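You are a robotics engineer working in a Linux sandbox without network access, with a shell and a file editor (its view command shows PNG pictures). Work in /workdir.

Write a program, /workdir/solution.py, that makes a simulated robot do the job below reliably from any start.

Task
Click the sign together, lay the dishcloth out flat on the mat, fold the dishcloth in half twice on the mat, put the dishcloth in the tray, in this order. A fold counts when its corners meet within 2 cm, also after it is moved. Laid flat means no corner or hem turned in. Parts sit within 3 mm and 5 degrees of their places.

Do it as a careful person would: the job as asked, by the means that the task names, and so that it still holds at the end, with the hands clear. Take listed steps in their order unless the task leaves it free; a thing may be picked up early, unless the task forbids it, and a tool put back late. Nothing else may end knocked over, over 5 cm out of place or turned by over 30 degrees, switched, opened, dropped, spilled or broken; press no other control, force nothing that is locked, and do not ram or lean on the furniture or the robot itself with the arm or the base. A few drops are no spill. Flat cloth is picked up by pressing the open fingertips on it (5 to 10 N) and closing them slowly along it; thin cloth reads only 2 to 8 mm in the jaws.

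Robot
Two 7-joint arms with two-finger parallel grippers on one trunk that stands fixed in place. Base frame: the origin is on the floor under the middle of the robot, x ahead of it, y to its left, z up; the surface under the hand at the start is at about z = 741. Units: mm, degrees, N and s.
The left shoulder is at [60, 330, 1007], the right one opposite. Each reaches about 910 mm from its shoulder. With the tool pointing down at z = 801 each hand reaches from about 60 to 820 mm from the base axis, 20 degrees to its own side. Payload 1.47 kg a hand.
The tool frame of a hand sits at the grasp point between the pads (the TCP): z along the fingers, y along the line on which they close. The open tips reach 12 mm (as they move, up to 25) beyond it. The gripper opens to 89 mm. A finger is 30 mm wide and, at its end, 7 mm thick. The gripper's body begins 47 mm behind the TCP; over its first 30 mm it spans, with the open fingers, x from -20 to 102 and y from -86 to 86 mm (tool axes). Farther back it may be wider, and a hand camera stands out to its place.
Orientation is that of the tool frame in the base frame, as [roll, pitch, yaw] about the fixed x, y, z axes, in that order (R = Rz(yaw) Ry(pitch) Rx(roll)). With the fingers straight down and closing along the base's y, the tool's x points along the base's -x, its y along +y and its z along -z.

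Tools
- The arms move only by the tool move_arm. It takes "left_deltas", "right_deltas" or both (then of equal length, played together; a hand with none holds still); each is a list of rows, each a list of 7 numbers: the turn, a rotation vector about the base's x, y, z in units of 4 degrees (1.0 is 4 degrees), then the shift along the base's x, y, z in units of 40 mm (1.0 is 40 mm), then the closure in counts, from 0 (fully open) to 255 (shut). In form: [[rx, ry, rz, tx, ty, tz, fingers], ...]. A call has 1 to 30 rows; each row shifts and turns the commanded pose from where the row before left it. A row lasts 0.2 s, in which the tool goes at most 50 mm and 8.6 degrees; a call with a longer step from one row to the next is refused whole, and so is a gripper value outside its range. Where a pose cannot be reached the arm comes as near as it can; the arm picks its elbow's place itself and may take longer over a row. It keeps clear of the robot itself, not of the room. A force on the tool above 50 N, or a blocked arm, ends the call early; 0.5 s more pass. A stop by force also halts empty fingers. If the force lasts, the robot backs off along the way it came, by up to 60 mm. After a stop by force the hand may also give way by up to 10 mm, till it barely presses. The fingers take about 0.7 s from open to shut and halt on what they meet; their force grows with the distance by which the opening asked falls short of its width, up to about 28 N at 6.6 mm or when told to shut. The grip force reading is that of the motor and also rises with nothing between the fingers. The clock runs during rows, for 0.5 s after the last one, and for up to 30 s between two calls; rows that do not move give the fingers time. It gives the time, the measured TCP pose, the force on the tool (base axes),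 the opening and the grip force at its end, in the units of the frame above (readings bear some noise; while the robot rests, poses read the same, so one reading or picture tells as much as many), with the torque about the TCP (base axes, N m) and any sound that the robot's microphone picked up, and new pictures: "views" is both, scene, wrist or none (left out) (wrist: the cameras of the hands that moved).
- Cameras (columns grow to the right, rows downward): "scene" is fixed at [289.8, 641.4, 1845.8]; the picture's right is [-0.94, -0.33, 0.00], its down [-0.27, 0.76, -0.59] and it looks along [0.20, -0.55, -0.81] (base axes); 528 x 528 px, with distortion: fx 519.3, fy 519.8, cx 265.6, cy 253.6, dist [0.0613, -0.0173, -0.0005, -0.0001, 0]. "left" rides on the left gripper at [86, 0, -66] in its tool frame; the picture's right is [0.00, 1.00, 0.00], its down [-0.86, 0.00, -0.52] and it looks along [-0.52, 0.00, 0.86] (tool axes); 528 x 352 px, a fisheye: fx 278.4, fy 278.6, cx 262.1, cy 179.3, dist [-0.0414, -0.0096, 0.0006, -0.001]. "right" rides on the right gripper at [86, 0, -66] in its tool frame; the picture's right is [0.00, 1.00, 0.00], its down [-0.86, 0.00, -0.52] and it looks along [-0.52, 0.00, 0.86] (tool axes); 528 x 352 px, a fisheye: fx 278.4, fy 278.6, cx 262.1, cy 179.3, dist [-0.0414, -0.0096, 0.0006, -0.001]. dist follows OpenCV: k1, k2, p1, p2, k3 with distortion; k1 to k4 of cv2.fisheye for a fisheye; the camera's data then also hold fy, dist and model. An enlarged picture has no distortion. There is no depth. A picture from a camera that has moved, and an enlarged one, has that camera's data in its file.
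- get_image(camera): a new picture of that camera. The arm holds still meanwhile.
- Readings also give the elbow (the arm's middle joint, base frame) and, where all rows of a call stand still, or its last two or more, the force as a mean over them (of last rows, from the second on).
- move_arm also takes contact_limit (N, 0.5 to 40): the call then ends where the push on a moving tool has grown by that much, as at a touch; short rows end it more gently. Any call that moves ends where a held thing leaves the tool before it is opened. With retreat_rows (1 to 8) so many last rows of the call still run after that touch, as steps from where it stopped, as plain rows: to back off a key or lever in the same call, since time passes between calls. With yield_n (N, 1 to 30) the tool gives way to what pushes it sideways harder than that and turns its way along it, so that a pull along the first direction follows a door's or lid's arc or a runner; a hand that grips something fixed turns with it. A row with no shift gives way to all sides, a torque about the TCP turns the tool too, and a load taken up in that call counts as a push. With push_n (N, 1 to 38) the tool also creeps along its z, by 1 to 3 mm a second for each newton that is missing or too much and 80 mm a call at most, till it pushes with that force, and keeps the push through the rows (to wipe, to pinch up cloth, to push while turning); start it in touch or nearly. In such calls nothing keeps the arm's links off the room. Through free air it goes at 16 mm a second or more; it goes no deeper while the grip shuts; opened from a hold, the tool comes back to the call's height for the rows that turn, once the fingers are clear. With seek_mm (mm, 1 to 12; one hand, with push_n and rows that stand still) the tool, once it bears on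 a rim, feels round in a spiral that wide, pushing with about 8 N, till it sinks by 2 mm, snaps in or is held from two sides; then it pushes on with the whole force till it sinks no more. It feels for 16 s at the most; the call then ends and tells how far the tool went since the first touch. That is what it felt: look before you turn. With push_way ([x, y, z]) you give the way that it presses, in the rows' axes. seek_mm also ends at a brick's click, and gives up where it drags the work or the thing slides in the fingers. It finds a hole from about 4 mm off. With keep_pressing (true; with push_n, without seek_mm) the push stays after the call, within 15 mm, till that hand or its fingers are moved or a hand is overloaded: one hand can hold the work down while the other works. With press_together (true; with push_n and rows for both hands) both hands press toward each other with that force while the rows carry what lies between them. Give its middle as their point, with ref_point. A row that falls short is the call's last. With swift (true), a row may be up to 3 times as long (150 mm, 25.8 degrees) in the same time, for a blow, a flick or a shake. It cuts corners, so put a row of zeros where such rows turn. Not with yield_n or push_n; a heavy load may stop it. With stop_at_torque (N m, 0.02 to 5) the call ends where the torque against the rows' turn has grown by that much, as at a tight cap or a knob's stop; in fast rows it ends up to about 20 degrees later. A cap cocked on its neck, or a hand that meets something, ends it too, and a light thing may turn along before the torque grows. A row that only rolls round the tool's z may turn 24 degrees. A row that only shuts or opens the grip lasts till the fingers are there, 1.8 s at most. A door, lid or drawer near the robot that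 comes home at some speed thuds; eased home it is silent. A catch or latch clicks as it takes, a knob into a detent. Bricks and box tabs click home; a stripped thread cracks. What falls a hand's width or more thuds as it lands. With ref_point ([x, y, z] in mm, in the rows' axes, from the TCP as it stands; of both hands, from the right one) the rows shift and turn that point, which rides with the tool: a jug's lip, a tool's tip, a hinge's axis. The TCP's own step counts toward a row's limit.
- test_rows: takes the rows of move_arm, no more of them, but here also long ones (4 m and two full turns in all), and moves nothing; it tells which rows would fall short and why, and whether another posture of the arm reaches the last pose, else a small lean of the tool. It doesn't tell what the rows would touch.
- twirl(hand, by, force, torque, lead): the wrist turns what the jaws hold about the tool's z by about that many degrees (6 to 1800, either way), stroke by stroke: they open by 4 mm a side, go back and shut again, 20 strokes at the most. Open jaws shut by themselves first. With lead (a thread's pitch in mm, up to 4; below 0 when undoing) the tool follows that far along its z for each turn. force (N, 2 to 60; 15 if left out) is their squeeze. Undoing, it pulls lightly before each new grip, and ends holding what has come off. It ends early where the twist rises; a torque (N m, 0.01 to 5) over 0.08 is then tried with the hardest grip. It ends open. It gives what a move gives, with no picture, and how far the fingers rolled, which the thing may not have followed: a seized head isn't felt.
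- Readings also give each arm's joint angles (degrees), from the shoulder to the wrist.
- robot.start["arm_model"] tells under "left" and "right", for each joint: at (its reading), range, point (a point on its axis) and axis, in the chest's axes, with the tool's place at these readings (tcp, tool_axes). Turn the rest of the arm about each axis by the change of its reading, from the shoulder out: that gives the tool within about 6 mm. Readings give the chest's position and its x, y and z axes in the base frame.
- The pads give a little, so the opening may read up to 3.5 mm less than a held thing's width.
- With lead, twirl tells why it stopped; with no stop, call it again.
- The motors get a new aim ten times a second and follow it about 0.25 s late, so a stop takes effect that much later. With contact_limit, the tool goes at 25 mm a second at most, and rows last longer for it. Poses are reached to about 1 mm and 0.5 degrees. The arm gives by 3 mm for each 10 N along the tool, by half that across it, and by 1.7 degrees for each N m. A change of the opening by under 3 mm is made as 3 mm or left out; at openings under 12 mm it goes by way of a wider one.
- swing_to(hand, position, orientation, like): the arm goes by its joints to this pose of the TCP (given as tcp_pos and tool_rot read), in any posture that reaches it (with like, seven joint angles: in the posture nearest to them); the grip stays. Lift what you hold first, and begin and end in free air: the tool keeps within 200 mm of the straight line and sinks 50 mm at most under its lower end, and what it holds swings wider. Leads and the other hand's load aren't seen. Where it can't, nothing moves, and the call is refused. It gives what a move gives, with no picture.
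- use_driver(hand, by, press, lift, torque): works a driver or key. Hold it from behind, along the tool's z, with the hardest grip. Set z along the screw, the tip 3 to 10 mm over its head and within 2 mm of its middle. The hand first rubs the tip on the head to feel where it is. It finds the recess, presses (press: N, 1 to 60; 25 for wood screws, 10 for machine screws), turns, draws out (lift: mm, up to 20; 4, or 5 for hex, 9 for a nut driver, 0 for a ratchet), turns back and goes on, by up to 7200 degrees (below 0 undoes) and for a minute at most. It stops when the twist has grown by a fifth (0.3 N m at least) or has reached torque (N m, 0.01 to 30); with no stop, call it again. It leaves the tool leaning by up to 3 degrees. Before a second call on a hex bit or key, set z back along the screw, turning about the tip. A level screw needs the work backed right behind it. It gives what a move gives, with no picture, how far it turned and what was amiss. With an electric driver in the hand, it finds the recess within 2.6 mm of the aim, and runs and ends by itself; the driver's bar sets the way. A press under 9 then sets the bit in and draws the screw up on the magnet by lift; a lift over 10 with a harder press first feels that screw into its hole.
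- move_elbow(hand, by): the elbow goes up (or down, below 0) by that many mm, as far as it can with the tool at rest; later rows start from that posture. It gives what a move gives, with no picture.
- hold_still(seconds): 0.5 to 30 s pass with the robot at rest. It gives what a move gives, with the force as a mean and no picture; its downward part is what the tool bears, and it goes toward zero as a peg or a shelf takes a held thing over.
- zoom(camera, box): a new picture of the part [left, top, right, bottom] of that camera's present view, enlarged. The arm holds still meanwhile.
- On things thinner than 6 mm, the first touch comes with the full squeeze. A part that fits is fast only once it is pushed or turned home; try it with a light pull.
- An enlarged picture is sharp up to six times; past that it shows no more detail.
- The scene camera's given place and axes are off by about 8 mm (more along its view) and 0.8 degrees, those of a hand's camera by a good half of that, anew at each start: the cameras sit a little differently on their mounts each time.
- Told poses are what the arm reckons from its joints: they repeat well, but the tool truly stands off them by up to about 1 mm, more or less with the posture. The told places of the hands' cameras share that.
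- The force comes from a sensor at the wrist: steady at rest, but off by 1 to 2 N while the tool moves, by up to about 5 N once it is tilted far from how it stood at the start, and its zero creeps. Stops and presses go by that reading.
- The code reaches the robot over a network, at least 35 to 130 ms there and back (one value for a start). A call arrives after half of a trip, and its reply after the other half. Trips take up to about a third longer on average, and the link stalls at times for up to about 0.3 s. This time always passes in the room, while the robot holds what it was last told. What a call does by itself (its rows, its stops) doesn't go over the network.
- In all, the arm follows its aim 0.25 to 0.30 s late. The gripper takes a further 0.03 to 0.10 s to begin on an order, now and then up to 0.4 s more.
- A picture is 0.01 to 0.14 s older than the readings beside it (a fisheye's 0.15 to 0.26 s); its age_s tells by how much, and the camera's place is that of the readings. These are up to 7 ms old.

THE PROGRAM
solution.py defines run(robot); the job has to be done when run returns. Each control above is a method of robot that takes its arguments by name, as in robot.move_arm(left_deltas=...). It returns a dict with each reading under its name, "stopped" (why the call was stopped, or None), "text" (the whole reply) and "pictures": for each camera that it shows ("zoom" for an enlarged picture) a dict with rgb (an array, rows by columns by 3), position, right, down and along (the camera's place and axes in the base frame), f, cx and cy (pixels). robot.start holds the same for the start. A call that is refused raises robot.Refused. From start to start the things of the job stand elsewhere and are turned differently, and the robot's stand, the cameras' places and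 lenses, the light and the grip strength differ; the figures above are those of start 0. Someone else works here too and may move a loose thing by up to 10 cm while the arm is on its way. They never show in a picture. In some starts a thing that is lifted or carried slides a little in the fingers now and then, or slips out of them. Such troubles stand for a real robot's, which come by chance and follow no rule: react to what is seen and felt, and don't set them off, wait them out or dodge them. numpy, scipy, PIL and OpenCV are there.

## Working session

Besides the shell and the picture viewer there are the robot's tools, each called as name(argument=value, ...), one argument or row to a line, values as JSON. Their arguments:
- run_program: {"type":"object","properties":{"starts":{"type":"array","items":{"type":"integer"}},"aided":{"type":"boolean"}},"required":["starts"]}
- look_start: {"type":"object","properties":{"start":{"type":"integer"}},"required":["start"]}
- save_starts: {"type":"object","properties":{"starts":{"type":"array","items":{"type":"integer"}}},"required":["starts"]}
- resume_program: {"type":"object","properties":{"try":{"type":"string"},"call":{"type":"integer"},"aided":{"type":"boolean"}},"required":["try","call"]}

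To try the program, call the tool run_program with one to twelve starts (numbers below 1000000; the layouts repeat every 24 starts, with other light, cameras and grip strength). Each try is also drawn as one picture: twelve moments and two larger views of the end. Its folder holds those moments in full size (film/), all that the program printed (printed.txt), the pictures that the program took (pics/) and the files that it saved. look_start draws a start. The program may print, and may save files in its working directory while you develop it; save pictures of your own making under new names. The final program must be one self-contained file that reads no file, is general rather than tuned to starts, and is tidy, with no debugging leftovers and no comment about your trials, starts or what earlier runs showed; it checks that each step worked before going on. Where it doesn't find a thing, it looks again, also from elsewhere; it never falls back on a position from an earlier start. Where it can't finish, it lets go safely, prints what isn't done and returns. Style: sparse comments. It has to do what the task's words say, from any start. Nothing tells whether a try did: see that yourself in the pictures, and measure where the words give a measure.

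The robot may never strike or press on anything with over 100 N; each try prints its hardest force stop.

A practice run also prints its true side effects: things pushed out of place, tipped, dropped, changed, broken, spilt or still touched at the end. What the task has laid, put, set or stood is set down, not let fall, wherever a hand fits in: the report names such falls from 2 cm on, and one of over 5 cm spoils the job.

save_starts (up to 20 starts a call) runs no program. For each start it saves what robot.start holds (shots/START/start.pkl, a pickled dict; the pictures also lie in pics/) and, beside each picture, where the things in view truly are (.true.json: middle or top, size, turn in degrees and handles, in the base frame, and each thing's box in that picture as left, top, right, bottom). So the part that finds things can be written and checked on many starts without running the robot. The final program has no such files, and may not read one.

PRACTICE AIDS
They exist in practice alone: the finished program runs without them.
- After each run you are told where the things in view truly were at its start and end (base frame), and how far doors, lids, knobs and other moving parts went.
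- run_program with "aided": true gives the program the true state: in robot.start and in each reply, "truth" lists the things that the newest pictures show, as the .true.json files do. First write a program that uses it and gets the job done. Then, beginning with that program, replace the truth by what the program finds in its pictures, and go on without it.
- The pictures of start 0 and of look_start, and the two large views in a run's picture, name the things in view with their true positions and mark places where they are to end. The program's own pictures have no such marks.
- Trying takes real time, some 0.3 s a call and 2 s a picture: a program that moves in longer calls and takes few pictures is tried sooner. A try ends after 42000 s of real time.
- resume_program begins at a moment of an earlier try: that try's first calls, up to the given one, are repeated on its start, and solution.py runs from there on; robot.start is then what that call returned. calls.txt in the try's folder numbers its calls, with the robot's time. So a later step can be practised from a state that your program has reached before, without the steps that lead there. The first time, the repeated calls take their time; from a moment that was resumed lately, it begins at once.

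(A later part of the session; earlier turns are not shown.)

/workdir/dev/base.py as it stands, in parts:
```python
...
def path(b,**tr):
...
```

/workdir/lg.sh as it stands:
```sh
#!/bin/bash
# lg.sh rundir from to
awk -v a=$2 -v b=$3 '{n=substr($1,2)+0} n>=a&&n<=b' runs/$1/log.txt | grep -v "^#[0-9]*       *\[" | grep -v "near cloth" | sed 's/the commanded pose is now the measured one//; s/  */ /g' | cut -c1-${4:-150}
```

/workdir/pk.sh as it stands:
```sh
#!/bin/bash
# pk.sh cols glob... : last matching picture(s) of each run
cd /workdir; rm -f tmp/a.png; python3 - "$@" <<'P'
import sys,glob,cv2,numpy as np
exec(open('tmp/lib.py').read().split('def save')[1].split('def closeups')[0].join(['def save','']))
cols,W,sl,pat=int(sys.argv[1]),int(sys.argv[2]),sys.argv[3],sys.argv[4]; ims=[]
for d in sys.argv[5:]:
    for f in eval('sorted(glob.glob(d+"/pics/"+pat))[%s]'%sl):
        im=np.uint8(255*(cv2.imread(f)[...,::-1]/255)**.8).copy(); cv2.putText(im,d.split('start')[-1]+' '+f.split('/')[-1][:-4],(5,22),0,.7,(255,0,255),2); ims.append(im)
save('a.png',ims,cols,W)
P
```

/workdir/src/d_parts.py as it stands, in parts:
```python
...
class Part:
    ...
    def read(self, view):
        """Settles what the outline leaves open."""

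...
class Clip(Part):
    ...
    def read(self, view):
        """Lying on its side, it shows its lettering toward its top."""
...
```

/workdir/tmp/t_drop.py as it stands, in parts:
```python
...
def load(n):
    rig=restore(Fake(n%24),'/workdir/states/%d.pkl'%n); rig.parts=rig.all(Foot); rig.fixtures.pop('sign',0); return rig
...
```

run_program(
  starts=[120,121,122,123,124,125,126,127,128,129,130,131],
  aided=true,
)

```text
start 120: the program ran to its end; ended at 467 s after 295 calls; force stops 0; side effects: price foot is still touched; price post0 is still touched; price foot does not stay where it was left; picture: runs/134_start120/film.png
truly, at the start (base frame, mm): card frame middle [678.0, -317.0, 769.0], turned -164.0 degrees; offer card middle [693.0, 149.0, 778.0], turned -87.0 degrees; header clip middle [689.0, 272.0, 755.0], turned 82.0 degrees; sign post middle [685.0, -209.0, 749.0], turned 176.0 degrees; sign post middle [670.0, -111.0, 749.0], turned 98.0 degrees; dishcloth middle [458.0, 253.0, 739.0], its own corners [[316.0, 462.0, 741.0], [273.0, 199.0, 674.0], [592.0, 52.0, 742.0], [691.0, 315.0, 741.0]], 100% lying open; mat top [490.0, -100.0, 741.0], turned -90.0 degrees; show tray top [545.0, -543.0, 744.0], turned -80.0 degrees; card block middle [691.0, 149.0, 750.0], turned -87.0 degrees
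truly, at the end (base frame, mm): card frame middle [678.0, -317.0, 769.0], turned -164.0 degrees; offer card middle [693.0, 149.0, 778.0], turned -87.0 degrees; header clip middle [689.0, 272.0, 755.0], turned 82.0 degrees; sign post middle [325.0, -594.0, 1012.0], turned 35.0 degrees; sign post middle [793.0, -137.0, 749.0], turned 8.0 degrees; dishcloth middle [458.0, 253.0, 739.0], its own corners [[316.0, 462.0, 741.0], [273.0, 199.0, 674.0], [592.0, 52.0, 742.0], [691.0, 315.0, 741.0]], 100% lying open; mat top [490.0, -100.0, 741.0], turned -90.0 degrees; show tray top [545.0, -543.0, 744.0], turned -80.0 degrees; sign foot middle [314.0, -628.0, 978.0], turned -144.0 degrees; tray middle [545.0, -543.0, 772.0], turned -80.0 degrees
Trying again: the right arm was stopped: stopped (right hand): the held thing left the tool; the commanded pose is now the measured one.
Trying again: the post slipped out of the fingers.
Trying again: the right hand did not arrive: stopped in row 3 (right hand): the held thing left the tool; the commanded pose is now the measured one.
Trying again: the post slipped out of the fingers.
Trying again: the foot has been moved.
Trying again: the right hand did not arrive: out of reach.
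Trying again: the foot was not found.
Trying again: the foot was not found.
Trying again: the foot was not found.
Trying again: the foot was not found.
Trying again: the foot was not found.
Trying again: the foot was not found.
Stopped: the post could not be fitted.
Not done: clicking the sign together; laying the cloth out; folding the cloth; putting the cloth in the tray.

start 121: the program ran to its end; ended at 856 s after 557 calls; force stops 0; side effects: none; picture: runs/134_start121/film.png
truly, at the start (base frame, mm): card frame middle [697.0, -111.0, 769.0], turned 155.0 degrees; offer card middle [720.0, 269.0, 778.0], turned -76.0 degrees; header clip middle [720.0, 394.0, 755.0], turned -136.0 degrees; sign post middle [685.0, 221.0, 750.0], turned -93.0 degrees; sign post middle [765.0, 160.0, 749.0], turned -97.0 degrees; dishcloth middle [477.0, 346.0, 741.0], its own corners [[274.0, 496.0, 736.0], [271.0, 214.0, 738.0], [672.0, 204.0, 741.0], [676.0, 479.0, 741.0]], 100% lying open; mat top [490.0, 0.0, 741.0], turned -90.0 degrees; show tray top [533.0, -393.0, 744.0], turned -91.0 degrees; sign foot middle [715.0, 100.0, 752.0], turned -90.0 degrees; card block middle [718.0, 269.0, 750.0], turned -76.0 degrees; tray middle [533.0, -393.0, 771.0], turned -91.0 degrees
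truly, at the end (base frame, mm): card frame middle [715.0, 100.0, 842.0], turned 90.0 degrees; offer card middle [714.0, 101.0, 860.0], turned -90.0 degrees; header clip middle [714.0, 100.0, 895.0], turned 90.0 degrees; sign post middle [715.0, 68.0, 790.0], turned -155.0 degrees; sign post middle [715.0, 132.0, 790.0], turned -178.0 degrees; dishcloth middle [498.0, -378.0, 751.0], its own corners [[556.0, -284.0, 764.0], [550.0, -282.0, 765.0], [550.0, -280.0, 764.0], [553.0, -283.0, 758.0]], 26% lying open; mat top [490.0, 0.0, 741.0], turned -90.0 degrees; show tray top [533.0, -393.0, 744.0], turned -91.0 degrees; tray middle [533.0, -393.0, 772.0], turned -91.0 degrees
Done.

start 122: the program ran to its end; ended at 907 s after 586 calls; force stops 0; side effects: none; picture: runs/134_start122/film.png
truly, at the start (base frame, mm): card frame middle [746.0, -218.0, 768.0], turned 42.0 degrees; offer card middle [724.0, 163.0, 778.0], turned -62.0 degrees; header clip middle [749.0, 254.0, 755.0], turned -138.0 degrees; sign post middle [667.0, -189.0, 749.0], turned -68.0 degrees; dishcloth middle [449.0, 237.0, 739.0], its own corners [[273.0, 397.0, 711.0], [276.0, 119.0, 690.0], [634.0, 90.0, 742.0], [655.0, 361.0, 741.0]], 95% lying open; mat top [490.0, -100.0, 741.0], turned -90.0 degrees; show tray top [610.0, -449.0, 744.0], turned -94.0 degrees; tray middle [610.0, -449.0, 771.0], turned -94.0 degrees; card block middle [723.0, 162.0, 750.0], turned -62.0 degrees; sign foot middle [715.0, 0.0, 752.0], turned -90.0 degrees
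truly, at the end (base frame, mm): card frame middle [715.0, 0.0, 842.0], turned 90.0 degrees; offer card middle [715.0, 0.0, 860.0], turned -90.0 degrees; header clip middle [714.0, 0.0, 895.0], turned 90.0 degrees; sign post middle [715.0, -32.0, 790.0], turned -6.0 degrees; sign post middle [715.0, 32.0, 790.0], turned -90.0 degrees; dishcloth middle [576.0, -431.0, 750.0], its own corners [[648.0, -345.0, 760.0], [628.0, -331.0, 775.0], [616.0, -334.0, 769.0], [619.0, -337.0, 763.0]], 28% lying open; mat top [490.0, -100.0, 741.0], turned -90.0 degrees; show tray top [610.0, -449.0, 744.0], turned -94.0 degrees; tray middle [610.0, -449.0, 771.0], turned -94.0 degrees
Done.

start 123: the program ran to its end; ended at 830 s after 542 calls; force stops 0; side effects: none; picture: runs/134_start123/film.png
truly, at the start (base frame, mm): card frame middle [620.0, -316.0, 769.0], turned -156.0 degrees; offer card middle [679.0, 106.0, 778.0], turned -88.0 degrees; header clip middle [637.0, 122.0, 755.0], turned -90.0 degrees; sign post middle [657.0, -143.0, 749.0], turned 165.0 degrees; sign post middle [663.0, -226.0, 749.0], turned -94.0 degrees; dishcloth middle [408.0, 213.0, 740.0], its own corners [[218.0, 345.0, 702.0], [217.0, 64.0, 725.0], [614.0, 87.0, 741.0], [593.0, 368.0, 741.0]], 100% lying open; mat top [440.0, -150.0, 741.0], turned -90.0 degrees; show tray top [544.0, -545.0, 744.0], turned -101.0 degrees; card block middle [677.0, 106.0, 750.0], turned -88.0 degrees; tray middle [544.0, -545.0, 771.0], turned -101.0 degrees; sign foot middle [665.0, -50.0, 752.0], turned -90.0 degrees; leaflet middle [838.0, -18.0, 873.0], turned -98.0 degrees
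truly, at the end (base frame, mm): card frame middle [664.0, -50.0, 842.0], turned -90.0 degrees; offer card middle [665.0, -49.0, 860.0], turned -90.0 degrees; header clip middle [665.0, -50.0, 895.0], turned -90.0 degrees; sign post middle [664.0, -81.0, 790.0], turned -152.0 degrees; sign post middle [664.0, -17.0, 790.0], turned -155.0 degrees; dishcloth middle [515.0, -522.0, 750.0], its own corners [[585.0, -437.0, 771.0], [575.0, -430.0, 774.0], [566.0, -431.0, 770.0], [569.0, -434.0, 764.0]], 27% lying open; mat top [440.0, -150.0, 741.0], turned -90.0 degrees; show tray top [544.0, -545.0, 744.0], turned -101.0 degrees; tray middle [544.0, -545.0, 771.0], turned -101.0 degrees
Done.

start 124: the program ran to its end; ended at 757 s after 488 calls; force stops 0; side effects: none; picture: runs/134_start124/film.png
truly, at the start (base frame, mm): card frame middle [619.0, -209.0, 769.0], turned 18.0 degrees; offer card middle [644.0, 78.0, 778.0], turned -92.0 degrees; header clip middle [706.0, 148.0, 755.0], turned 96.0 degrees; sign post middle [659.0, -328.0, 749.0], turned 115.0 degrees; sign post middle [742.0, -320.0, 749.0], turned -153.0 degrees; dishcloth middle [402.0, 270.0, 739.0], its own corners [[249.0, 472.0, 741.0], [223.0, 204.0, 671.0], [547.0, 77.0, 742.0], [631.0, 345.0, 741.0]], 100% lying open; mat top [440.0, -150.0, 741.0], turned -90.0 degrees; show tray top [490.0, -585.0, 744.0], turned -92.0 degrees; card block middle [642.0, 78.0, 750.0], turned -92.0 degrees; sign foot middle [665.0, -50.0, 752.0], turned -90.0 degrees; tray middle [490.0, -585.0, 771.0], turned -92.0 degrees
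truly, at the end (base frame, mm): card frame middle [665.0, -50.0, 842.0], turned 90.0 degrees; offer card middle [665.0, -49.0, 860.0], turned -90.0 degrees; header clip middle [664.0, -50.0, 895.0], turned 90.0 degrees; sign post middle [665.0, -82.0, 790.0], turned -150.0 degrees; sign post middle [665.0, -18.0, 790.0], turned -152.0 degrees; dishcloth middle [455.0, -567.0, 750.0], its own corners [[530.0, -476.0, 758.0], [526.0, -477.0, 756.0], [505.0, -471.0, 770.0], [500.0, -473.0, 763.0]], 27% lying open; mat top [440.0, -150.0, 741.0], turned -90.0 degrees; show tray top [490.0, -585.0, 744.0], turned -92.0 degrees; tray middle [490.0, -585.0, 771.0], turned -92.0 degrees
Done.

start 125: the program ran to its end; ended at 805 s after 524 calls; force stops 0; side effects: none; picture: runs/134_start125/film.png
truly, at the start (base frame, mm): card frame middle [683.0, -55.0, 768.0], turned -178.0 degrees; offer card middle [697.0, 162.0, 778.0], turned -103.0 degrees; header clip middle [634.0, 251.0, 755.0], turned 95.0 degrees; sign post middle [738.0, -223.0, 749.0], turned 125.0 degrees; sign post middle [677.0, -166.0, 749.0], turned -86.0 degrees; dishcloth middle [400.0, 307.0, 739.0], its own corners [[221.0, 406.0, 675.0], [227.0, 132.0, 738.0], [622.0, 213.0, 741.0], [561.0, 488.0, 741.0]], 100% lying open; mat top [440.0, -50.0, 741.0], turned -90.0 degrees; show tray top [524.0, -487.0, 744.0], turned -81.0 degrees; card block middle [696.0, 162.0, 750.0], turned -103.0 degrees; sign foot middle [665.0, 50.0, 752.0], turned -90.0 degrees; tray middle [524.0, -487.0, 771.0], turned -81.0 degrees
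truly, at the end (base frame, mm): card frame middle [665.0, 49.0, 842.0], turned -90.0 degrees; offer card middle [665.0, 49.0, 860.0], turned 90.0 degrees; header clip middle [664.0, 49.0, 895.0], turned 90.0 degrees; sign post middle [665.0, 18.0, 790.0], turned -170.0 degrees; sign post middle [665.0, 82.0, 790.0], turned -149.0 degrees; dishcloth middle [516.0, -467.0, 751.0], its own corners [[568.0, -372.0, 764.0], [563.0, -370.0, 763.0], [552.0, -364.0, 774.0], [554.0, -365.0, 770.0]], 27% lying open; mat top [440.0, -50.0, 741.0], turned -90.0 degrees; show tray top [524.0, -487.0, 744.0], turned -81.0 degrees; tray middle [524.0, -487.0, 771.0], turned -81.0 degrees
Done.

start 126: the program ran to its end; ended at 804 s after 519 calls; force stops 0; side effects: none; picture: runs/134_start126/film.png
truly, at the start (base frame, mm): card frame middle [730.0, -184.0, 768.0], turned 11.0 degrees; offer card middle [705.0, 273.0, 778.0], turned -88.0 degrees; header clip middle [632.0, 271.0, 755.0], turned 58.0 degrees; sign post middle [732.0, 163.0, 749.0], turned -108.0 degrees; sign post middle [698.0, 32.0, 749.0], turned -12.0 degrees; dishcloth middle [421.0, 375.0, 740.0], its own corners [[241.0, 553.0, 741.0], [213.0, 275.0, 709.0], [593.0, 205.0, 742.0], [638.0, 483.0, 741.0]], 100% lying open; mat top [440.0, 50.0, 741.0], turned -90.0 degrees; show tray top [475.0, -394.0, 744.0], turned -90.0 degrees; card block middle [703.0, 273.0, 750.0], turned -88.0 degrees; sign foot middle [665.0, 150.0, 752.0], turned -90.0 degrees
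truly, at the end (base frame, mm): card frame middle [665.0, 149.0, 842.0], turned 90.0 degrees; offer card middle [664.0, 150.0, 860.0], turned -90.0 degrees; header clip middle [664.0, 150.0, 895.0], turned -90.0 degrees; sign post middle [665.0, 182.0, 790.0], turned 152.0 degrees; sign post middle [665.0, 118.0, 790.0], turned -180.0 degrees; dishcloth middle [453.0, -378.0, 750.0], its own corners [[527.0, -299.0, 756.0], [518.0, -287.0, 757.0], [513.0, -282.0, 764.0], [512.0, -282.0, 762.0]], 27% lying open; mat top [440.0, 50.0, 741.0], turned -90.0 degrees; show tray top [475.0, -394.0, 744.0], turned -90.0 degrees; tray middle [475.0, -394.0, 771.0], turned -90.0 degrees
Done.

start 127: the program ran to its end; ended at 958 s after 637 calls; force stops 0; side effects: none; picture: runs/134_start127/film.png
truly, at the start (base frame, mm): card frame middle [712.0, -244.0, 768.0], turned 175.0 degrees; offer card middle [581.0, 219.0, 778.0], turned -60.0 degrees; header clip middle [592.0, 334.0, 755.0], turned -137.0 degrees; sign post middle [651.0, -147.0, 749.0], turned -98.0 degrees; sign post middle [597.0, -94.0, 749.0], turned 95.0 degrees; dishcloth middle [361.0, 337.0, 739.0], its own corners [[212.0, 542.0, 741.0], [173.0, 276.0, 679.0], [502.0, 141.0, 742.0], [592.0, 407.0, 741.0]], 100% lying open; mat top [390.0, -50.0, 741.0], turned -90.0 degrees; show tray top [499.0, -434.0, 744.0], turned -95.0 degrees; card block middle [579.0, 218.0, 750.0], turned -60.0 degrees; sign foot middle [615.0, 50.0, 752.0], turned -90.0 degrees; tray middle [499.0, -434.0, 771.0], turned -95.0 degrees; leaflet middle [812.0, 90.0, 873.0], turned -90.0 degrees
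truly, at the end (base frame, mm): card frame middle [615.0, 50.0, 842.0], turned -90.0 degrees; offer card middle [457.0, 195.0, 743.0], turned -56.0 degrees; header clip middle [521.0, 325.0, 755.0], turned -164.0 degrees; sign post middle [615.0, 18.0, 790.0], turned 32.0 degrees; sign post middle [615.0, 82.0, 790.0], turned -8.0 degrees; dishcloth middle [289.0, 337.0, 725.0], its own corners [[193.0, 538.0, 679.0], [182.0, 273.0, 592.0], [417.0, 141.0, 742.0], [506.0, 409.0, 741.0]], 80% lying open; mat top [390.0, -50.0, 741.0], turned -90.0 degrees; show tray top [499.0, -434.0, 744.0], turned -95.0 degrees; tray middle [499.0, -434.0, 771.0], turned -95.0 degrees
Trying again: the right arm was stopped: stopped (right hand): the held thing left the tool; the commanded pose is now the measured one.
Trying again: the post slipped out of the fingers.
Trying again: the post has been moved.
Trying again: the left hand did not arrive: stopped in row 3 (left hand): the held thing left the tool; the commanded pose is now the measured one.
Trying again: the card slipped out of the fingers.
Trying again: the card has been moved.
Stopped: the card was not found.
Not done: clicking the sign together; laying the cloth out; folding the cloth; putting the cloth in the tray.

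start 128: the program ran to its end; ended at 1040 s after 653 calls; force stops 0; side effects: none; picture: runs/134_start128/film.png
truly, at the start (base frame, mm): card frame middle [684.0, -127.0, 768.0], turned -114.0 degrees; offer card middle [679.0, 257.0, 778.0], turned -88.0 degrees; header clip middle [702.0, 403.0, 755.0], turned 6.0 degrees; sign post middle [610.0, 261.0, 749.0], turned -27.0 degrees; sign post middle [803.0, -183.0, 749.0], turned 130.0 degrees; dishcloth middle [409.0, 314.0, 740.0], its own corners [[273.0, 526.0, 741.0], [222.0, 265.0, 677.0], [545.0, 121.0, 742.0], [633.0, 347.0, 741.0]], 97% lying open; mat top [440.0, 0.0, 741.0], turned -90.0 degrees; show tray top [522.0, -421.0, 744.0], turned -87.0 degrees; tray middle [522.0, -421.0, 771.0], turned -87.0 degrees; card block middle [677.0, 256.0, 750.0], turned -88.0 degrees; sign foot middle [665.0, 100.0, 752.0], turned -90.0 degrees; stock carton middle [870.0, -520.0, 795.0], turned -90.0 degrees
truly, at the end (base frame, mm): card frame middle [666.0, 100.0, 842.0], turned -90.0 degrees; offer card middle [665.0, 100.0, 860.0], turned -90.0 degrees; header clip middle [665.0, 101.0, 895.0], turned -90.0 degrees; sign post middle [665.0, 132.0, 790.0], turned 158.0 degrees; sign post middle [665.0, 68.0, 790.0], turned -139.0 degrees; dishcloth middle [489.0, -409.0, 750.0], its own corners [[549.0, -311.0, 762.0], [548.0, -313.0, 756.0], [534.0, -306.0, 765.0], [539.0, -310.0, 757.0]], 27% lying open; mat top [440.0, 0.0, 741.0], turned -90.0 degrees; show tray top [522.0, -421.0, 744.0], turned -87.0 degrees; tray middle [522.0, -421.0, 771.0], turned -87.0 degrees
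Trying again: the right hand did not arrive: stopped in row 3 (right hand): the held thing left the tool; the commanded pose is now the measured one.
Trying again: the post slipped out of the fingers.
Trying again: the right arm was stopped: stopped (right hand): the held thing left the tool; the commanded pose is now the measured one.
Trying again: the post slipped out of the fingers.
Done.

start 129: the program ran to its end; ended at 804 s after 526 calls; force stops 0; side effects: none; picture: runs/134_start129/film.png
truly, at the start (base frame, mm): card frame middle [617.0, -348.0, 769.0], turned 26.0 degrees; offer card middle [626.0, 85.0, 778.0], turned -78.0 degrees; header clip middle [719.0, 137.0, 755.0], turned -104.0 degrees; sign post middle [661.0, -264.0, 749.0], turned -124.0 degrees; sign post middle [740.0, -372.0, 749.0], turned -28.0 degrees; dishcloth middle [470.0, 277.0, 741.0], its own corners [[259.0, 416.0, 741.0], [270.0, 134.0, 741.0], [672.0, 145.0, 741.0], [661.0, 426.0, 741.0]], 100% lying open; mat top [440.0, -150.0, 741.0], turned -90.0 degrees; show tray top [560.0, -562.0, 744.0], turned -90.0 degrees
truly, at the end (base frame, mm): card frame middle [665.0, -51.0, 842.0], turned 90.0 degrees; offer card middle [664.0, -52.0, 860.0], turned -90.0 degrees; header clip middle [664.0, -51.0, 895.0], turned 89.0 degrees; sign post middle [665.0, -19.0, 790.0], turned -137.0 degrees; sign post middle [665.0, -83.0, 790.0], turned -137.0 degrees; dishcloth middle [536.0, -546.0, 750.0], its own corners [[598.0, -455.0, 763.0], [596.0, -454.0, 758.0], [582.0, -447.0, 770.0], [585.0, -449.0, 764.0]], 27% lying open; mat top [440.0, -150.0, 741.0], turned -90.0 degrees; show tray top [560.0, -562.0, 744.0], turned -90.0 degrees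; tray middle [560.0, -562.0, 771.0], turned -90.0 degrees
Done.

start 130: the program ran to its end; ended at 775 s after 516 calls; force stops 0; side effects: none; picture: runs/134_start130/film.png
truly, at the start (base frame, mm): card frame middle [700.0, -240.0, 768.0], turned -79.0 degrees; offer card middle [743.0, 162.0, 778.0], turned -100.0 degrees; header clip middle [721.0, 269.0, 755.0], turned -3.0 degrees; sign post middle [676.0, -98.0, 750.0], turned -20.0 degrees; sign post middle [767.0, -70.0, 749.0], turned 109.0 degrees; dishcloth middle [461.0, 312.0, 740.0], its own corners [[267.0, 431.0, 698.0], [274.0, 153.0, 736.0], [673.0, 198.0, 741.0], [637.0, 477.0, 741.0]], 100% lying open; mat top [490.0, -50.0, 741.0], turned -90.0 degrees; show tray top [592.0, -472.0, 744.0], turned -91.0 degrees; card block middle [741.0, 163.0, 750.0], turned -100.0 degrees; sign foot middle [715.0, 50.0, 752.0], turned -90.0 degrees
truly, at the end (base frame, mm): card frame middle [715.0, 50.0, 842.0], turned 90.0 degrees; offer card middle [714.0, 50.0, 860.0], turned -90.0 degrees; header clip middle [713.0, 50.0, 895.0], turned -90.0 degrees; sign post middle [714.0, 18.0, 790.0], turned -169.0 degrees; sign post middle [715.0, 82.0, 790.0], turned 158.0 degrees; dishcloth middle [558.0, -457.0, 750.0], its own corners [[613.0, -360.0, 765.0], [615.0, -364.0, 761.0], [601.0, -355.0, 773.0], [606.0, -359.0, 764.0]], 27% lying open; mat top [490.0, -50.0, 741.0], turned -90.0 degrees; show tray top [592.0, -472.0, 744.0], turned -91.0 degrees; tray middle [592.0, -472.0, 771.0], turned -91.0 degrees
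Done.

start 131: the program ran to its end; ended at 745 s after 473 calls; force stops 0; side effects: none; picture: runs/134_start131/film.png
truly, at the start (base frame, mm): card frame middle [715.0, -44.0, 768.0], turned 104.0 degrees; offer card middle [625.0, 317.0, 778.0], turned -119.0 degrees; header clip middle [758.0, 407.0, 755.0], turned -20.0 degrees; sign post middle [694.0, -169.0, 749.0], turned -71.0 degrees; sign post middle [615.0, 53.0, 750.0], turned -17.0 degrees; dishcloth middle [400.0, 460.0, 739.0], its own corners [[233.0, 651.0, 740.0], [225.0, 379.0, 673.0], [556.0, 276.0, 742.0], [623.0, 549.0, 741.0]], 99% lying open; mat top [440.0, 50.0, 741.0], turned -90.0 degrees; show tray top [565.0, -367.0, 744.0], turned -94.0 degrees; card block middle [623.0, 318.0, 750.0], turned -119.0 degrees; sign foot middle [665.0, 150.0, 752.0], turned -90.0 degrees; tray middle [565.0, -367.0, 771.0], turned -94.0 degrees
truly, at the end (base frame, mm): card frame middle [665.0, 150.0, 842.0], turned 89.0 degrees; offer card middle [665.0, 151.0, 860.0], turned 89.0 degrees; header clip middle [664.0, 151.0, 895.0], turned -91.0 degrees; sign post middle [665.0, 118.0, 790.0], turned -156.0 degrees; sign post middle [665.0, 182.0, 790.0], turned -129.0 degrees; dishcloth middle [531.0, -351.0, 750.0], its own corners [[572.0, -256.0, 770.0], [569.0, -253.0, 774.0], [567.0, -252.0, 772.0], [568.0, -251.0, 771.0]], 26% lying open; mat top [440.0, 50.0, 741.0], turned -90.0 degrees; show tray top [565.0, -367.0, 744.0], turned -94.0 degrees; tray middle [565.0, -367.0, 771.0], turned -94.0 degrees
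Done.
```

```bash
cd /workdir; python tmp/coll.py 134; echo; python tmp/coll.py 132; echo; python tmp/coll.py 131; grep -h SIGN runs/134_*/log.txt
```

```text
134:120   p- sc  | Q - None dy 0 | - - | T - None 
134:121  [1,-6][2,-5] p18 sc 8/6 4/4 | Q [[0,-5,-2],[-5,4,6],[-1,2,11]] 15 dy 28 | [-1,-3,11] - | T [[-3,-3,-6],[0,-2,1],[-5,-5,0]] 8 m0.85
134:122  [-1,-4][6,-6] p51 sc 8/6 12/11 | Q [[-1,-4,-1],[-7,8,0],[-13,-21,11]] 32 dy 3 | [-15,-18,13] - | T [[-3,-3,-6],[-12,2,6],[-31,-14,-9]] 35 m0.91
134:123  [-1,-3][5,-5] p20 sc 8/6 13/10 | Q [[-1,-3,-1],[-6,6,1],[2,13,12]] 21 dy 1 | [-4,5,12] - | T [[-3,-3,-6],[-9,1,4],[-19,-7,1]] 20 m0.92
134:124  [22,-1][2,-8] p2 sc 7/5 13/8 | Q [[20,-1,0],[-14,-4,0],[-12,4,8]] 34 dy 3 | [-14,2,9] - | T [[5,-2,-7],[-21,-7,-14],[-25,-7,-12]] 31 m0.95
134:125  [-1,-2][4,-5] p0 sc 8/6 7/4 | Q [[-2,-1,-1],[-1,1,2],[2,-6,13]] 15 dy 0 | [1,-8,13] - | T [[-2,-1,-4],[-9,-8,-11],[-14,-12,-10]] 20 m0.93
134:126  [-2,-3][5,-6] p0 sc 6/6 6/5 | Q [[-1,-3,-1],[-3,3,1],[3,1,13]] 15 dy 22 | [-6,-12,14] - | T [[1,0,-2],[-5,-5,-7],[-14,-17,-8]] 23 m0.92
134:127   p- sc  | Q - None dy 0 | - - | T - None 
134:128  [-2,-4][6,-6] p0 sc 7/5 6/4 | Q [[-1,-5,-1],[-9,-6,1],[-6,-1,8]] 11 dy 2 | [-6,-2,9] - | T [[-4,-5,-8],[-13,-9,-9],[-14,-7,-3]] 18 m0.89
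134:129  [1,-3][6,-6] p0 sc 7/6 7/5 | Q [[1,-3,-2],[-2,-3,0],[2,1,12]] 15 dy 5 | [-2,-8,13] - | T [[-3,-2,-6],[-13,-8,-12],[-15,-10,-7]] 20 m0.90
134:130  [-2,-5][5,-6] p0 sc 8/7 7/6 | Q [[-2,-5,-1],[-5,-5,1],[2,2,8]] 12 dy 2 | [-3,-2,9] - | T [[-4,-5,-9],[-12,-11,-12],[-11,-7,-8]] 21 m0.92
134:131  [-1,-3][3,-6] p0 sc 7/6 6/4 | Q [[1,-3,-1],[-4,5,8],[2,3,13]] 15 dy 26 | [1,0,13] - | T [[-1,1,-1],[-2,-1,2],[-4,-5,-2]] 7 m0.88

132:84  [0,-3][3,-5] p12 sc 8/7 14/14 | Q [[0,-3,-2],[3,7,0],[9,13,8]] 21 dy 6 | [8,12,8] - | T [[-2,-3,-5],[-2,-1,2],[-1,1,9]] 15 m0.87
132:85   p- sc  | Q - None dy 0 | - - | T - None 
132:86  [0,-6][4,-4] p0 sc 8/6 8/4 | Q [[1,-5,-1],[6,-2,2],[11,5,10]] 18 dy 2 | [11,2,9] - | T [[-1,-4,-9],[-4,-8,-9],[-3,-6,-1]] 12 m0.88
132:87   p- sc  | Q - None dy 0 | - - | T - None 
132:88  [2,-4][4,-7] p0 sc 9/7 6/4 | Q [[1,-4,-2],[6,-1,1],[12,6,9]] 18 dy 3 | [10,3,8] - | T [[-3,-2,-5],[0,-6,-8],[-1,-6,-4]] 10 m0.91
132:89  [-1,-3][4,-7] p0 sc 11/10 7/4 | Q [[-1,-4,-2],[4,8,8],[14,6,10]] 22 dy 33 | [13,3,12] - | T [[-3,-3,-5],[7,3,3],[3,-3,-2]] 14 m0.88
132:90  [-2,-5][4,-8] p0 sc 6/6 5/4 | Q [[-1,-5,-1],[0,3,1],[4,5,9]] 15 dy 28 | [4,4,9] - | T [[-3,-3,-6],[4,-1,1],[2,-2,1]] 10 m0.90
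132:91  [-1,-7][3,-16] p41 sc 7/6 12/11 | Q [[1,-4,-2],[24,25,-3],[16,13,14]] 37 dy 28 | [8,11,13] - | T [[-2,-3,-7],[12,7,11],[-6,0,0]] 25 m0.90
132:92   p- sc  | Q - None dy 0 | - - | T - None 
132:93   p- sc  | Q - None dy 0 | - - | T - None 
132:94  [1,-4][6,-5] p0 sc 8/6 7/6 | Q [[1,-3,-2],[8,0,1],[15,8,7]] 20 dy 2 | [9,2,7] - | T [[-3,-3,-8],[-3,-8,-10],[-8,-8,-9]] 15 m0.91
132:95  [-1,-5][3,-6] p2 sc 8/6 6/6 | Q [[-1,-4,-1],[8,-1,2],[14,0,10]] 19 dy 4 | [10,-5,9] - | T [[-3,-2,-5],[-3,-10,-11],[-5,-11,-9]] 15 m0.89

131:72 al12,so-20,H80,v20 [0,-5][6,-5] p0 sc 8/6 6/5 | Q [[0,-4,-2],[4,-2,1],[10,-4,10]] 16 dy 5 | [7,-7,8] [0,-10,7] | T [[1,-1,-4],[4,-4,-4],[-5,-11,-8]] 15 m0.94
131:73 al0,so0,H80,v10  p- sc  | Q - None dy 0 | - - | T - None 
131:74 al0,so-20,H100,v20 [-2,-6][5,-7] p67 sc 6/6 12/12 | Q [[-2,-5,-1],[-12,0,1],[-7,6,10]] 16 dy 7 | [-10,3,10] [-13,-5,2] | T [[-5,-5,-10],[-6,-3,-2],[-8,-3,0]] 12 m0.91
131:75 al12,so20,H120,v20 [1,-5][4,-6] p17 sc 8/6 13/4 | Q [[2,-5,-1],[2,2,1],[7,6,11]] 17 dy 8 | [2,-2,12] [-1,-3,5] | T [[-3,-6,-8],[1,-2,0],[-2,-5,1]] 10 m0.92
131:76 al12,so20,H100,v10 [-2,-2][5,-7] p2 sc 8/6 7/7 | Q [[-3,-2,-1],[-2,1,1],[8,11,8]] 19 dy 1 | [6,9,8] [-5,3,7] | T - None 
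131:77 al0,so20,H80,v10 [0,-5][3,-6] p1 sc 10/10 6/3 | Q [[0,-5,-1],[-1,3,2],[5,6,7]] 14 dy 0 | [5,6,6] [3,5,3] | T [[-2,-4,-7],[-1,0,2],[-3,-1,3]] 10 m0.90
131:78 al0,so0,H120,v20 [0,-5][5,-7] p0 sc 6/6 4/3 | Q [[0,-5,-1],[1,5,2],[5,6,11]] 17 dy 23 | [-6,-8,12] [-12,-15,1] | T [[0,-3,-6],[3,-1,2],[-15,-15,-4]] 24 m0.92
131:79 al12,so20,H100,v20 [-1,-2][5,-6] p22 sc 8/6 4/4 | Q [[0,-2,-1],[1,6,2],[5,3,10]] 13 dy 0 | [3,3,9] [0,3,8] | T [[-2,-1,-5],[-3,-2,2],[-6,-3,3]] 9 m0.86
131:80 al12,so0,H100,v10 [1,-6][4,-8] p0 sc 8/6 4/4 | Q [[2,-7,-1],[0,-1,2],[6,6,9]] 17 dy 5 | [-2,-2,9] [-7,-8,4] | T [[-1,-3,-5],[1,-3,1],[-5,-7,2]] 9 m0.90
131:82 al0,so0,H80,v20 [-1,-5][4,-6] p0 sc 8/6 14/13 | Q [[0,-5,-1],[2,0,2],[8,6,9]] 17 dy 2 | [7,4,9] [2,3,9] | T [[-2,-4,-8],[-1,-2,-1],[-2,-2,4]] 12 m0.90
131:86 al12,so-20,H120,v10 [1,-6][2,-6] p0 sc 6/6 13/12 | Q [[1,-6,-1],[2,-4,2],[8,6,6]] 15 dy 1 | [4,3,5] [2,1,3] | T [[0,-8,-11],[3,-5,-1],[2,-4,1]] 14 m0.91
131:91 al0,so-20,H120,v10 [-1,-7][3,-15] p44 sc 6/6 12/8 | Q [[-1,-7,-2],[-5,0,1],[0,2,4]] 11 dy 27 | [-8,-3,3] [-13,-14,1] | T [[-4,-7,-13],[-5,-1,-1],[-16,-6,-8]] 19 m0.93
#408 SIGN frame[0,0,842] card[-1,1,860] clip[-1,0,895] post[0,-32,790] post[0,32,790]
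#431 SIGN frame[0,0,842] card[0,0,860] clip[-1,0,895] post[0,-32,790] post[0,32,790]
#381 SIGN frame[0,-1,842] card[1,0,860] clip[1,-1,895] post[0,-32,790] post[0,32,790]
#365 SIGN frame[0,0,842] card[0,1,860] clip[-1,0,895] post[0,-32,790] post[0,32,790]
#374 SIGN frame[0,-1,842] card[0,-1,860] clip[-1,-1,895] post[0,-32,790] post[0,32,790]
#385 SIGN frame[0,-1,842] card[-1,0,860] clip[-1,0,895] post[0,32,790] post[0,-32,790]
#468 SIGN frame[1,0,842] card[0,0,860] clip[0,1,895] post[0,32,790] post[0,-32,790]
#370 SIGN frame[0,0,842] card[-1,-1,860] clip[-1,0,895] post[0,32,790] post[0,-32,790]
#387 SIGN frame[0,0,842] card[-1,0,860] clip[-2,0,895] post[-1,-32,790] post[0,32,790]
#338 SIGN frame[0,0,842] card[0,1,860] clip[-1,1,895] post[0,-32,790] post[0,32,790]
```

```bash
cd /workdir; ./pk.sh 4 1600 "-2:" "*_zoom.png" runs/134_start122 runs/134_start124 runs/134_start126 runs/134_start121
```

```text
(no output)
```

View /workdir/tmp/a.png

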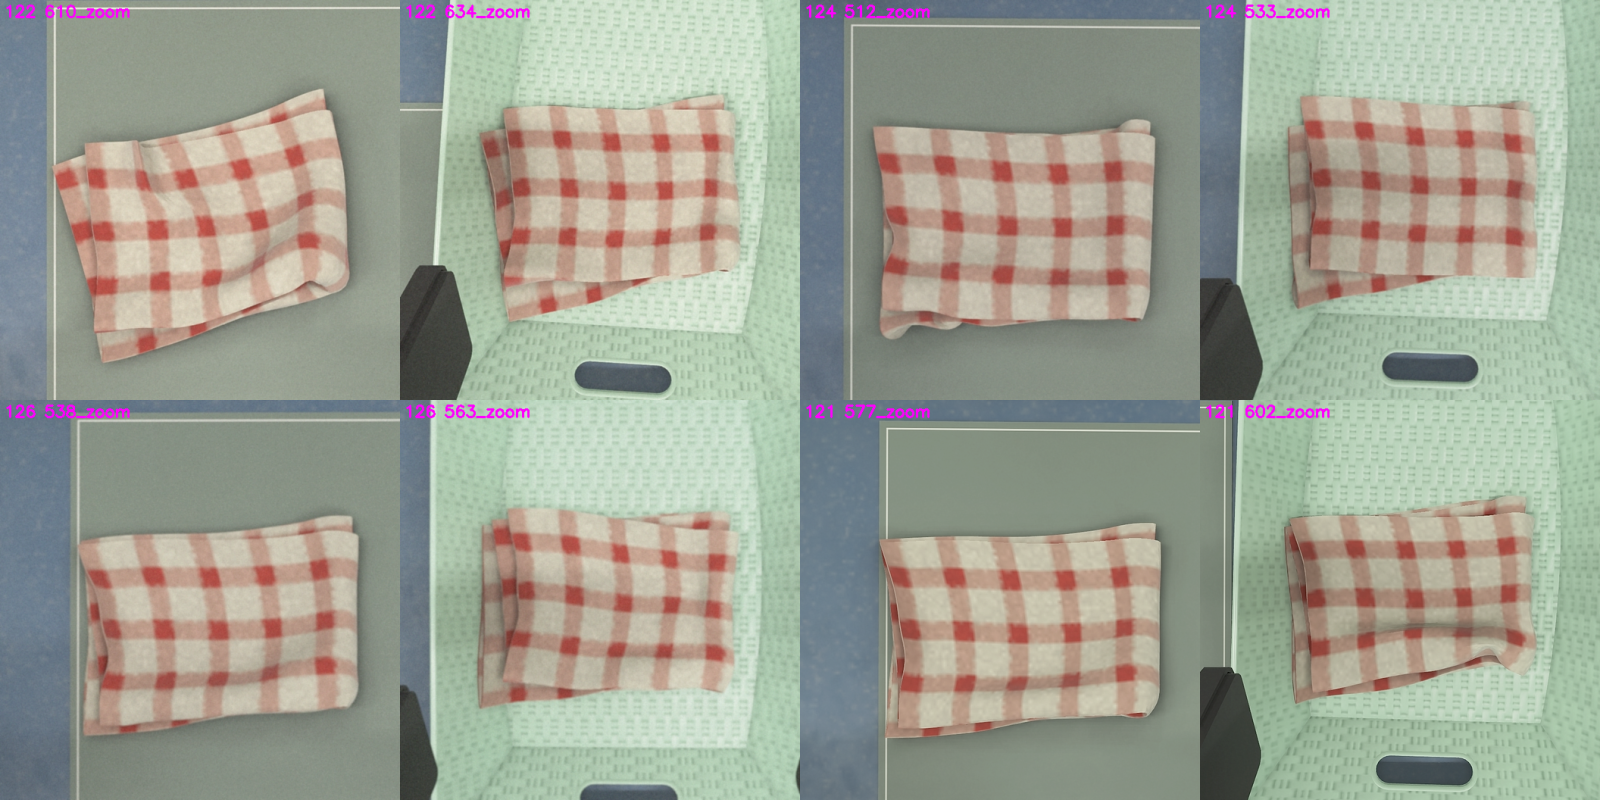

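```bash
cd /workdir; for d in runs/13[124]_start*; do [ -f $d/log.txt ] && grep -q "B-T" $d/log.txt && echo "${d:5} $(grep -E "open m" $d/log.txt | tail -1 | cut -d' ' -f3-) | $(grep -E " (level)" $d/log.txt | tail -1 | cut -d' ' -f2-) $(grep -E " (pinch|held) " $d/log.txt | cut -d' ' -f3- | tr '\n' ' ') $(grep -E "B-T" $d/log.txt | cut -d' ' -f3,4,6,9-) $(grep -E " place " $d/log.txt | cut -d' ' -f3-)"; done | sed 's/_start/:/; s/  */ /g'
```

```text
131:72 m0.92 a0.96 yaw 88 at [-4,2] warp 3 err 4 | level [1. 4.] [2.4, 4.4] [2.4, 2.4] m0.93 a0.99 102 [0,-5] [6,-5] [30,0,0] 101
131:74 m0.93 a0.96 yaw 90 at [-4,20] warp 4 err 7 | level [8. 4.] [3.2, 2.8] [2.8, 2.8] m0.94 a0.97 90 [-2,-6] [5,-7] [30,70,0] 90
131:75 m0.94 a0.97 yaw 88 at [0,20] warp 3 err 2 | level [-33. -7.] [2.3, 2.3] [2.3, 2.3] m0.93 a0.99 98 [1,-5] [4,-6] [30,25,0] 99
131:76 m0.93 a0.97 yaw 86 at [-4,2] warp 4 err 6 | level [-11. -6.] [2.3, 2.3] [2.3, 2.3] m0.93 a0.99 90 [-2,-2] [5,-7] [30,0,0] 91
131:77 m0.95 a0.98 yaw 89 at [0,0] warp 4 err 5 | level [0. 3.] [2.4, 4.1] [2.4, 2.4] m0.95 a1.00 90 [0,-5] [3,-6] [30,0,0] 90
131:78 m0.95 a0.98 yaw 88 at [0,2] warp 5 err 3 | level [ 3. -0.] [2.4, 2.4] [2.4, 2.4] m0.95 a1.00 90 [0,-5] [5,-7] [30,0,0] 90
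131:79 m0.93 a0.97 yaw 90 at [0,10] warp 2 err 3 | level [-4. -1.] [2.4, 2.4] [2.4, 2.4] m0.92 a0.98 100 [-1,-2] [5,-6] [30,30,0] 100
131:80 m0.95 a0.98 yaw 90 at [4,6] warp 7 err 7 | level [-2. -1.] [2.4, 2.4] [2.4, 2.4] m0.94 a1.00 94 [1,-6] [4,-8] [30,0,0] 95
131:82 m0.95 a0.98 yaw 89 at [0,4] warp 4 err 5 | level [0. 2.] [2.4, 2.4] [2.4, 2.4] m0.96 a1.00 90 [-1,-5] [4,-6] [30,0,0] 90
131:86 m0.92 a0.96 yaw 88 at [-6,4] warp 4 err 3 | level [ 3. -3.] [2.5, 3.1] [2.5, 2.8] m0.93 a0.99 100 [1,-6] [2,-6] [-10,0,0] 101
131:91 m0.95 a0.98 yaw 90 at [8,14] warp 4 err 5 | level [3. 5.] [2.3, 2.3] [2.3, 2.3] m0.93 a0.98 90 [-1,-7] [3,-15] [30,50,0] 90
132:84 m0.93 a0.97 yaw 91 at [8,10] warp 3 err 8 | level [-3. -2.] [2.5, 2.5] [2.5, 2.5] m0.93 a0.99 94 [0,-3] [3,-5] [30,10,0] 94
132:86 m0.92 a0.96 yaw 90 at [-2,10] warp 3 err 4 | level [-4. 12.] [2.5, 2.5] [2.5, 2.5] m0.92 a0.99 102 [0,-6] [4,-4] [-10,0,0] 101
132:88 m0.93 a0.97 yaw 90 at [4,6] warp 3 err 4 | level [-2. 1.] [2.4, 2.4] [2.4, 2.4] m0.93 a0.99 100 [2,-4] [4,-7] [30,0,0] 100
132:89 m0.93 a0.97 yaw 88 at [-4,8] warp 4 err 5 | level [-1. 3.] the right arm was stopped: stopped (right hand): the held thing left the tool; the commanded pose is now the measured one < swing go click_in mount build_sign [2.5, 2.5] [2.5, 2.5] m0.92 a0.99 90 [-1,-3] [4,-7] [30,0,0] 92
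132:90 m0.94 a0.97 yaw 90 at [0,6] warp 4 err 4 | level [-1. -0.] [2.4, 3.2] [2.4, 2.4] m0.94 a0.99 94 [-2,-5] [4,-8] [30,0,0] 95
132:91 m0.94 a0.97 yaw 91 at [8,12] warp 6 err 6 | level [ 8. -1.] [2.3, 2.3] [2.3, 2.3] m0.93 a0.98 92 [-1,-7] [3,-16] [30,50,0] 93
132:94 m0.93 a0.96 yaw 88 at [-4,4] warp 3 err 5 | level [-3. -3.] [2.3, 2.3] [2.3, 2.3] m0.93 a0.99 98 [1,-4] [6,-5] [30,0,0] 98
132:95 m0.94 a0.98 yaw 90 at [6,4] warp 4 err 3 | level [-1. -3.] [2.5, 2.5] [2.5, 2.5] m0.94 a0.99 90 [-1,-5] [3,-6] [30,0,0] 91
134:121 m0.93 a0.97 yaw 90 at [6,4] warp 4 err 4 | level [-3. -2.] [2.3, 2.8] [2.3, 2.8] m0.92 a0.98 92 [1,-6] [2,-5] [30,20,0] 92
134:122 m0.93 a0.97 yaw 91 at [4,18] warp 3 err 4 | level [ 8. -3.] [3.1, 2.3] [2.3, 2.3] m0.93 a0.98 102 [-1,-4] [6,-6] [30,60,0] 102
134:123 m0.93 a0.97 yaw 90 at [4,20] warp 3 err 4 | level [1. 0.] [4.7, 2.3] [2.3, 2.3] m0.92 a0.99 99 [-1,-3] [5,-5] [30,25,0] 99
134:124 m0.91 a0.95 yaw 88 at [-6,0] warp 5 err 4 | level [10. 2.] [4.0, 2.6] [2.3, 2.6] m0.91 a0.97 90 [22,-1] [2,-8] [30,0,0] 91
134:125 m0.94 a0.98 yaw 90 at [4,6] warp 3 err 4 | level [-1. 2.] [2.5, 2.5] [2.5, 2.5] m0.93 a1.00 102 [-1,-2] [4,-5] [30,0,0] 102
134:126 m0.92 a0.96 yaw 87 at [-2,4] warp 3 err 4 | level [3. 2.] [4.2, 2.3] [2.3, 2.3] m0.92 a0.98 93 [-2,-3] [5,-6] [30,0,0] 93
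134:128 m0.93 a0.96 yaw 90 at [4,4] warp 4 err 5 | level [-4. 5.] the right hand did not arrive: stopped in row 3 (right hand): the held thing left the tool; the commanded pose is now the measured one < move pick mount build_sign do_sign the right arm was stopped: stopped (right hand): the held thing left the tool; the commanded pose is now the measured one < swing go set_down mount build_sign [3.1, 2.4] [3.1, 2.4] m0.93 a0.99 94 [-2,-4] [6,-6] [30,0,0] 95
134:129 m0.94 a0.97 yaw 90 at [4,10] warp 2 err 3 | level [-5. -8.] [4.4, 2.5] [2.5, 2.5] m0.93 a0.99 100 [1,-3] [6,-6] [30,0,0] 101
134:130 m0.94 a0.97 yaw 88 at [-2,4] warp 4 err 2 | level [7. 1.] [2.6, 2.6] [2.6, 2.6] m0.94 a1.00 98 [-2,-5] [5,-6] [30,0,0] 98
134:131 m0.93 a0.96 yaw 89 at [2,2] warp 4 err 4 | level [-3. -2.] [3.2, 3.2] [2.3, 3.2] m0.91 a0.98 102 [-1,-3] [3,-6] [30,0,0] 102
```

```bash
cd /workdir; ./lg.sh 134_start122 470 700 130; echo; ./lg.sh 134_start124 365 470 130
```

```text
#490 open [[-134,-193,1],[-142,209,1],[136,214,1],[140,-186,1]]
#490 open m0.93 a0.97 yaw 91 at [4,18] warp 3 err 4
#496 tray sure 0.85 [ 612. -448. 740.] -3.5
#496 place [30,60,0] 102
#506 level [ 6. -17.]
#507 level [ 6. -3.]
#508 level [-14. -4.]
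#509 level [ 3. 11.]
#510 level [ 8. -3.]
#511 pinch [3.1, 2.3]
#513 held [2.3, 2.3]
#526 strip [[37,267,0],[35,271,1],[121,-121,4],[116,-128,2]]
#526 strip m0.93 a0.98 yaw 102 B-T left,right [-1,-4] [6,-6]
#531 miss 3.1 roll 2.14 [ 541.6 -210.6 764. ] [-5.2 -1.9 11.8]
#533 scoop 8.2 5.9
#535 top 51 [[-1,-4,-1],[2,-222,145],[4,-210,131]] y207
#537 down [[-1,-4,-1],[-8,-70,18],[-7,-57,11]] y209
#539 open [[-1,-5,-1],[-7,9,0],[-13,-32,14]] y210
#541 brushed [[-1,-4,-1],[-7,9,0],[-14,-20,11]] y213
#550 tray sure 0.85 [ 612. -448. 740.] -3.5
#559 quarter [[41,209,1],[39,213,2],[44,223,2],[57,196,13]]
#559 quarter m0.94 a1.02 yaw 106 [[-1,-4,-1],[-7,8,0],[-13,-21,11]] SPREAD 32
#560 way 13.6 [-0.04 0.2 -0.98] heading -79
#565 miss -1.0 roll 4.33 [507.7 -72.9 766.9] [-3. -2.1 10. ]
#567 scoop 11.7 10.9
#568 s [[-1,-4,-1],[-9,9,0],[-15,-18,13]] y221
#571 c [[-2,-4,-6],[-12,0,6],[-27,-19,-9]] y-236
#582 tray sure 0.62 [ 612. -448. 740.] -3.5
#583 tray [[129,-239,22],[126,-236,28],[138,-233,34],[158,-247,19]]
#583 tray m0.91 a1.02 yaw 96 [[-3,-3,-6],[-12,2,6],[-31,-14,-9]] SPREAD 35

#365 SIGN frame[0,0,842] card[0,1,860] clip[-1,0,895] post[0,-32,790] post[0,32,790]
#377 open [[-191,622,0],[-217,354,-70],[107,227,1],[191,495,0]]
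#377 open m0.84 a0.86 yaw -18 at [-38,418] warp 6 err 55
#377 slide [(6.2, '[165,-10,24]'), (6.6, '[-75,-105,24]')]
#398 open [[127,-206,1],[-155,-196,1],[-142,200,1],[133,187,1]]
#398 open m0.91 a0.95 yaw 88 at [-6,0] warp 5 err 4
#401 tray sure 0.85 [ 488. -586. 740.] -2.5
#401 place [30,0,0] 91
#410 level [ 5. -11.]
#411 level [ 7. -6.]
#412 level [ 2. -7.]
#413 level [-8. 1.]
#414 level [10. 2.]
#415 pinch [4.0, 2.6]
#417 held [2.3, 2.6]
#431 strip [[50,205,1],[72,206,1],[82,-189,3],[80,-197,3]]
#431 strip m0.91 a0.97 yaw 90 B-T left,right [22,-1] [2,-8]
#436 miss -2.1 roll 2.14 [ 454. -320.3 764.3] [-4. -1.4 10.1]
#438 scoop 7.3 5.3
#440 top 2 [[21,0,0],[1,-232,142],[5,-232,133]] y200
#442 down [[20,-1,0],[-11,-79,17],[-7,-80,10]] y198
#444 open [[21,-1,0],[-10,-4,0],[-8,-10,21]] y198
#446 brushed [[20,-1,0],[-14,-4,0],[-12,4,8]] y201
#452 tray sure 0.84 [ 488. -586. 740.] -2.5
#463 quarter [[50,200,1],[70,201,1],[84,197,1],[82,205,9]]
#463 quarter m0.93 a0.98 yaw 90 [[20,-1,0],[-14,-4,0],[-12,4,8]] SPREAD 34
#464 way 17.5 [-0. 0.21 -0.98] heading -89
#469 miss -0.9 roll 4.33 [ 444.6 -133. 766.9] [-3.4 -1.9 9.9]
```

```bash
cd /workdir; cat > tmp/t.py <<'P'
import sys,glob,re,numpy as np
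sys.path.insert(0,'/workdir/tmp'); from coll import load
rows=[]
for pat in ('129','130','131','132','134'):
  for o in load(pat):
    if 'tray' not in o or 'quarter' not in o: continue
    L=open('/workdir/runs/%s/log.txt'%o['run'].replace(':','_start')).read()
    m=re.findall(r'way [\d.]+ \[(.*?)\] heading (-?\d+)',L); t=re.findall(r'tray sure [\d.]+ \[(.*?)\] (-?[\d.]+)',L); ms=re.findall(r'roll [\d.]+ \[(.*?)\]',L)
    if not m: continue
    z=np.array(m[-1][0].split(),float); h=float(m[-1][1]); ty=float(t[-2][1]); tp=np.array(t[-2][0].split(),float); p=np.array(ms[-1].split(),float)
    d=o['tray'][2]-o['quarter'][2]; s=o['s'][2]-o['quarter'][2]
    tw=(h+180-o['quarteryaw']+90)%180-90; cross=(h+90-ty+90)%180-90; rim=p[1]-tp[1]-137
    print(o['run'],o['cfg'].get('H',85),o['cfg'].get('v',12),o['cfg'].get('so',10),'twist %3.0f cross %3.0f rim %3.0f lean %2.0f sc %.0f/%.0f'%(tw,cross,rim,np.degrees(np.arccos(-z[2])),*o['sc'][-1]),'scoop',s[:2],'total',d,'dy',o.get('qy',0)-o.get('openy',0))
    rows.append((tw,cross,rim,np.degrees(np.arccos(-z[2])),*s[:2],*d))
R=np.array(rows); np.set_printoptions(precision=2,suppress=True); print(np.corrcoef(R.T)[-3:]); print(R.mean(0),R.std(0))
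P
python3 tmp/t.py; cat dev/e69.py; cat tmp/design.py
```

```text
def run(robot):
    global QUIET; c=CFG; QUIET=True
    rig=recall(robot); keep(rig); rig.left_to_do=collections.defaultdict(int,{"putting the cloth in the tray":0})
    line=[l for l in open('/workdir/dev/cfgs.txt') if l.startswith(('%d '%rig.layout,'* '))][0].split(' ',1)[1].strip(); dbg2('CFG',line)
    c.update(eval('dict(%s)'%line))
    try: do_cloth(rig)
    except (Failed,Hopeless) as why: print('FAILED',why); peek(rig,'end')
import sys,random
starts=eval(sys.argv[1]); F=eval('dict(%s)'%sys.argv[2]); n=len(starts); import numpy as np
best=None
for _ in range(3000):
    cols={k:random.sample((list(v)*n)[:n],n) for k,v in F.items()}
    var=[c for c in cols.values() if len(set(c))>1]
    C=np.abs(np.corrcoef(var)-np.eye(len(var))).max() if len(var)>1 else 0
    if best is None or C<best[0]: best=C,cols
open('/workdir/dev/cfgs.txt','w').write(''.join('%d %s\n'%(72+s%24,','.join('%s=%s'%(k,v[i]) for k,v in best[1].items())) for i,s in enumerate(starts)))Traceback (most recent call last):
  File "/workdir/tmp/t.py", line 10, in <module>
    z=np.array(m[-1][0].split(),float); h=float(m[-1][1]); ty=float(t[-2][1]); tp=np.array(t[-2][0].split(),float); p=np.array(ms[-1].split(),float)
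                                                                    ~^^^^
IndexError: list index out of range
```

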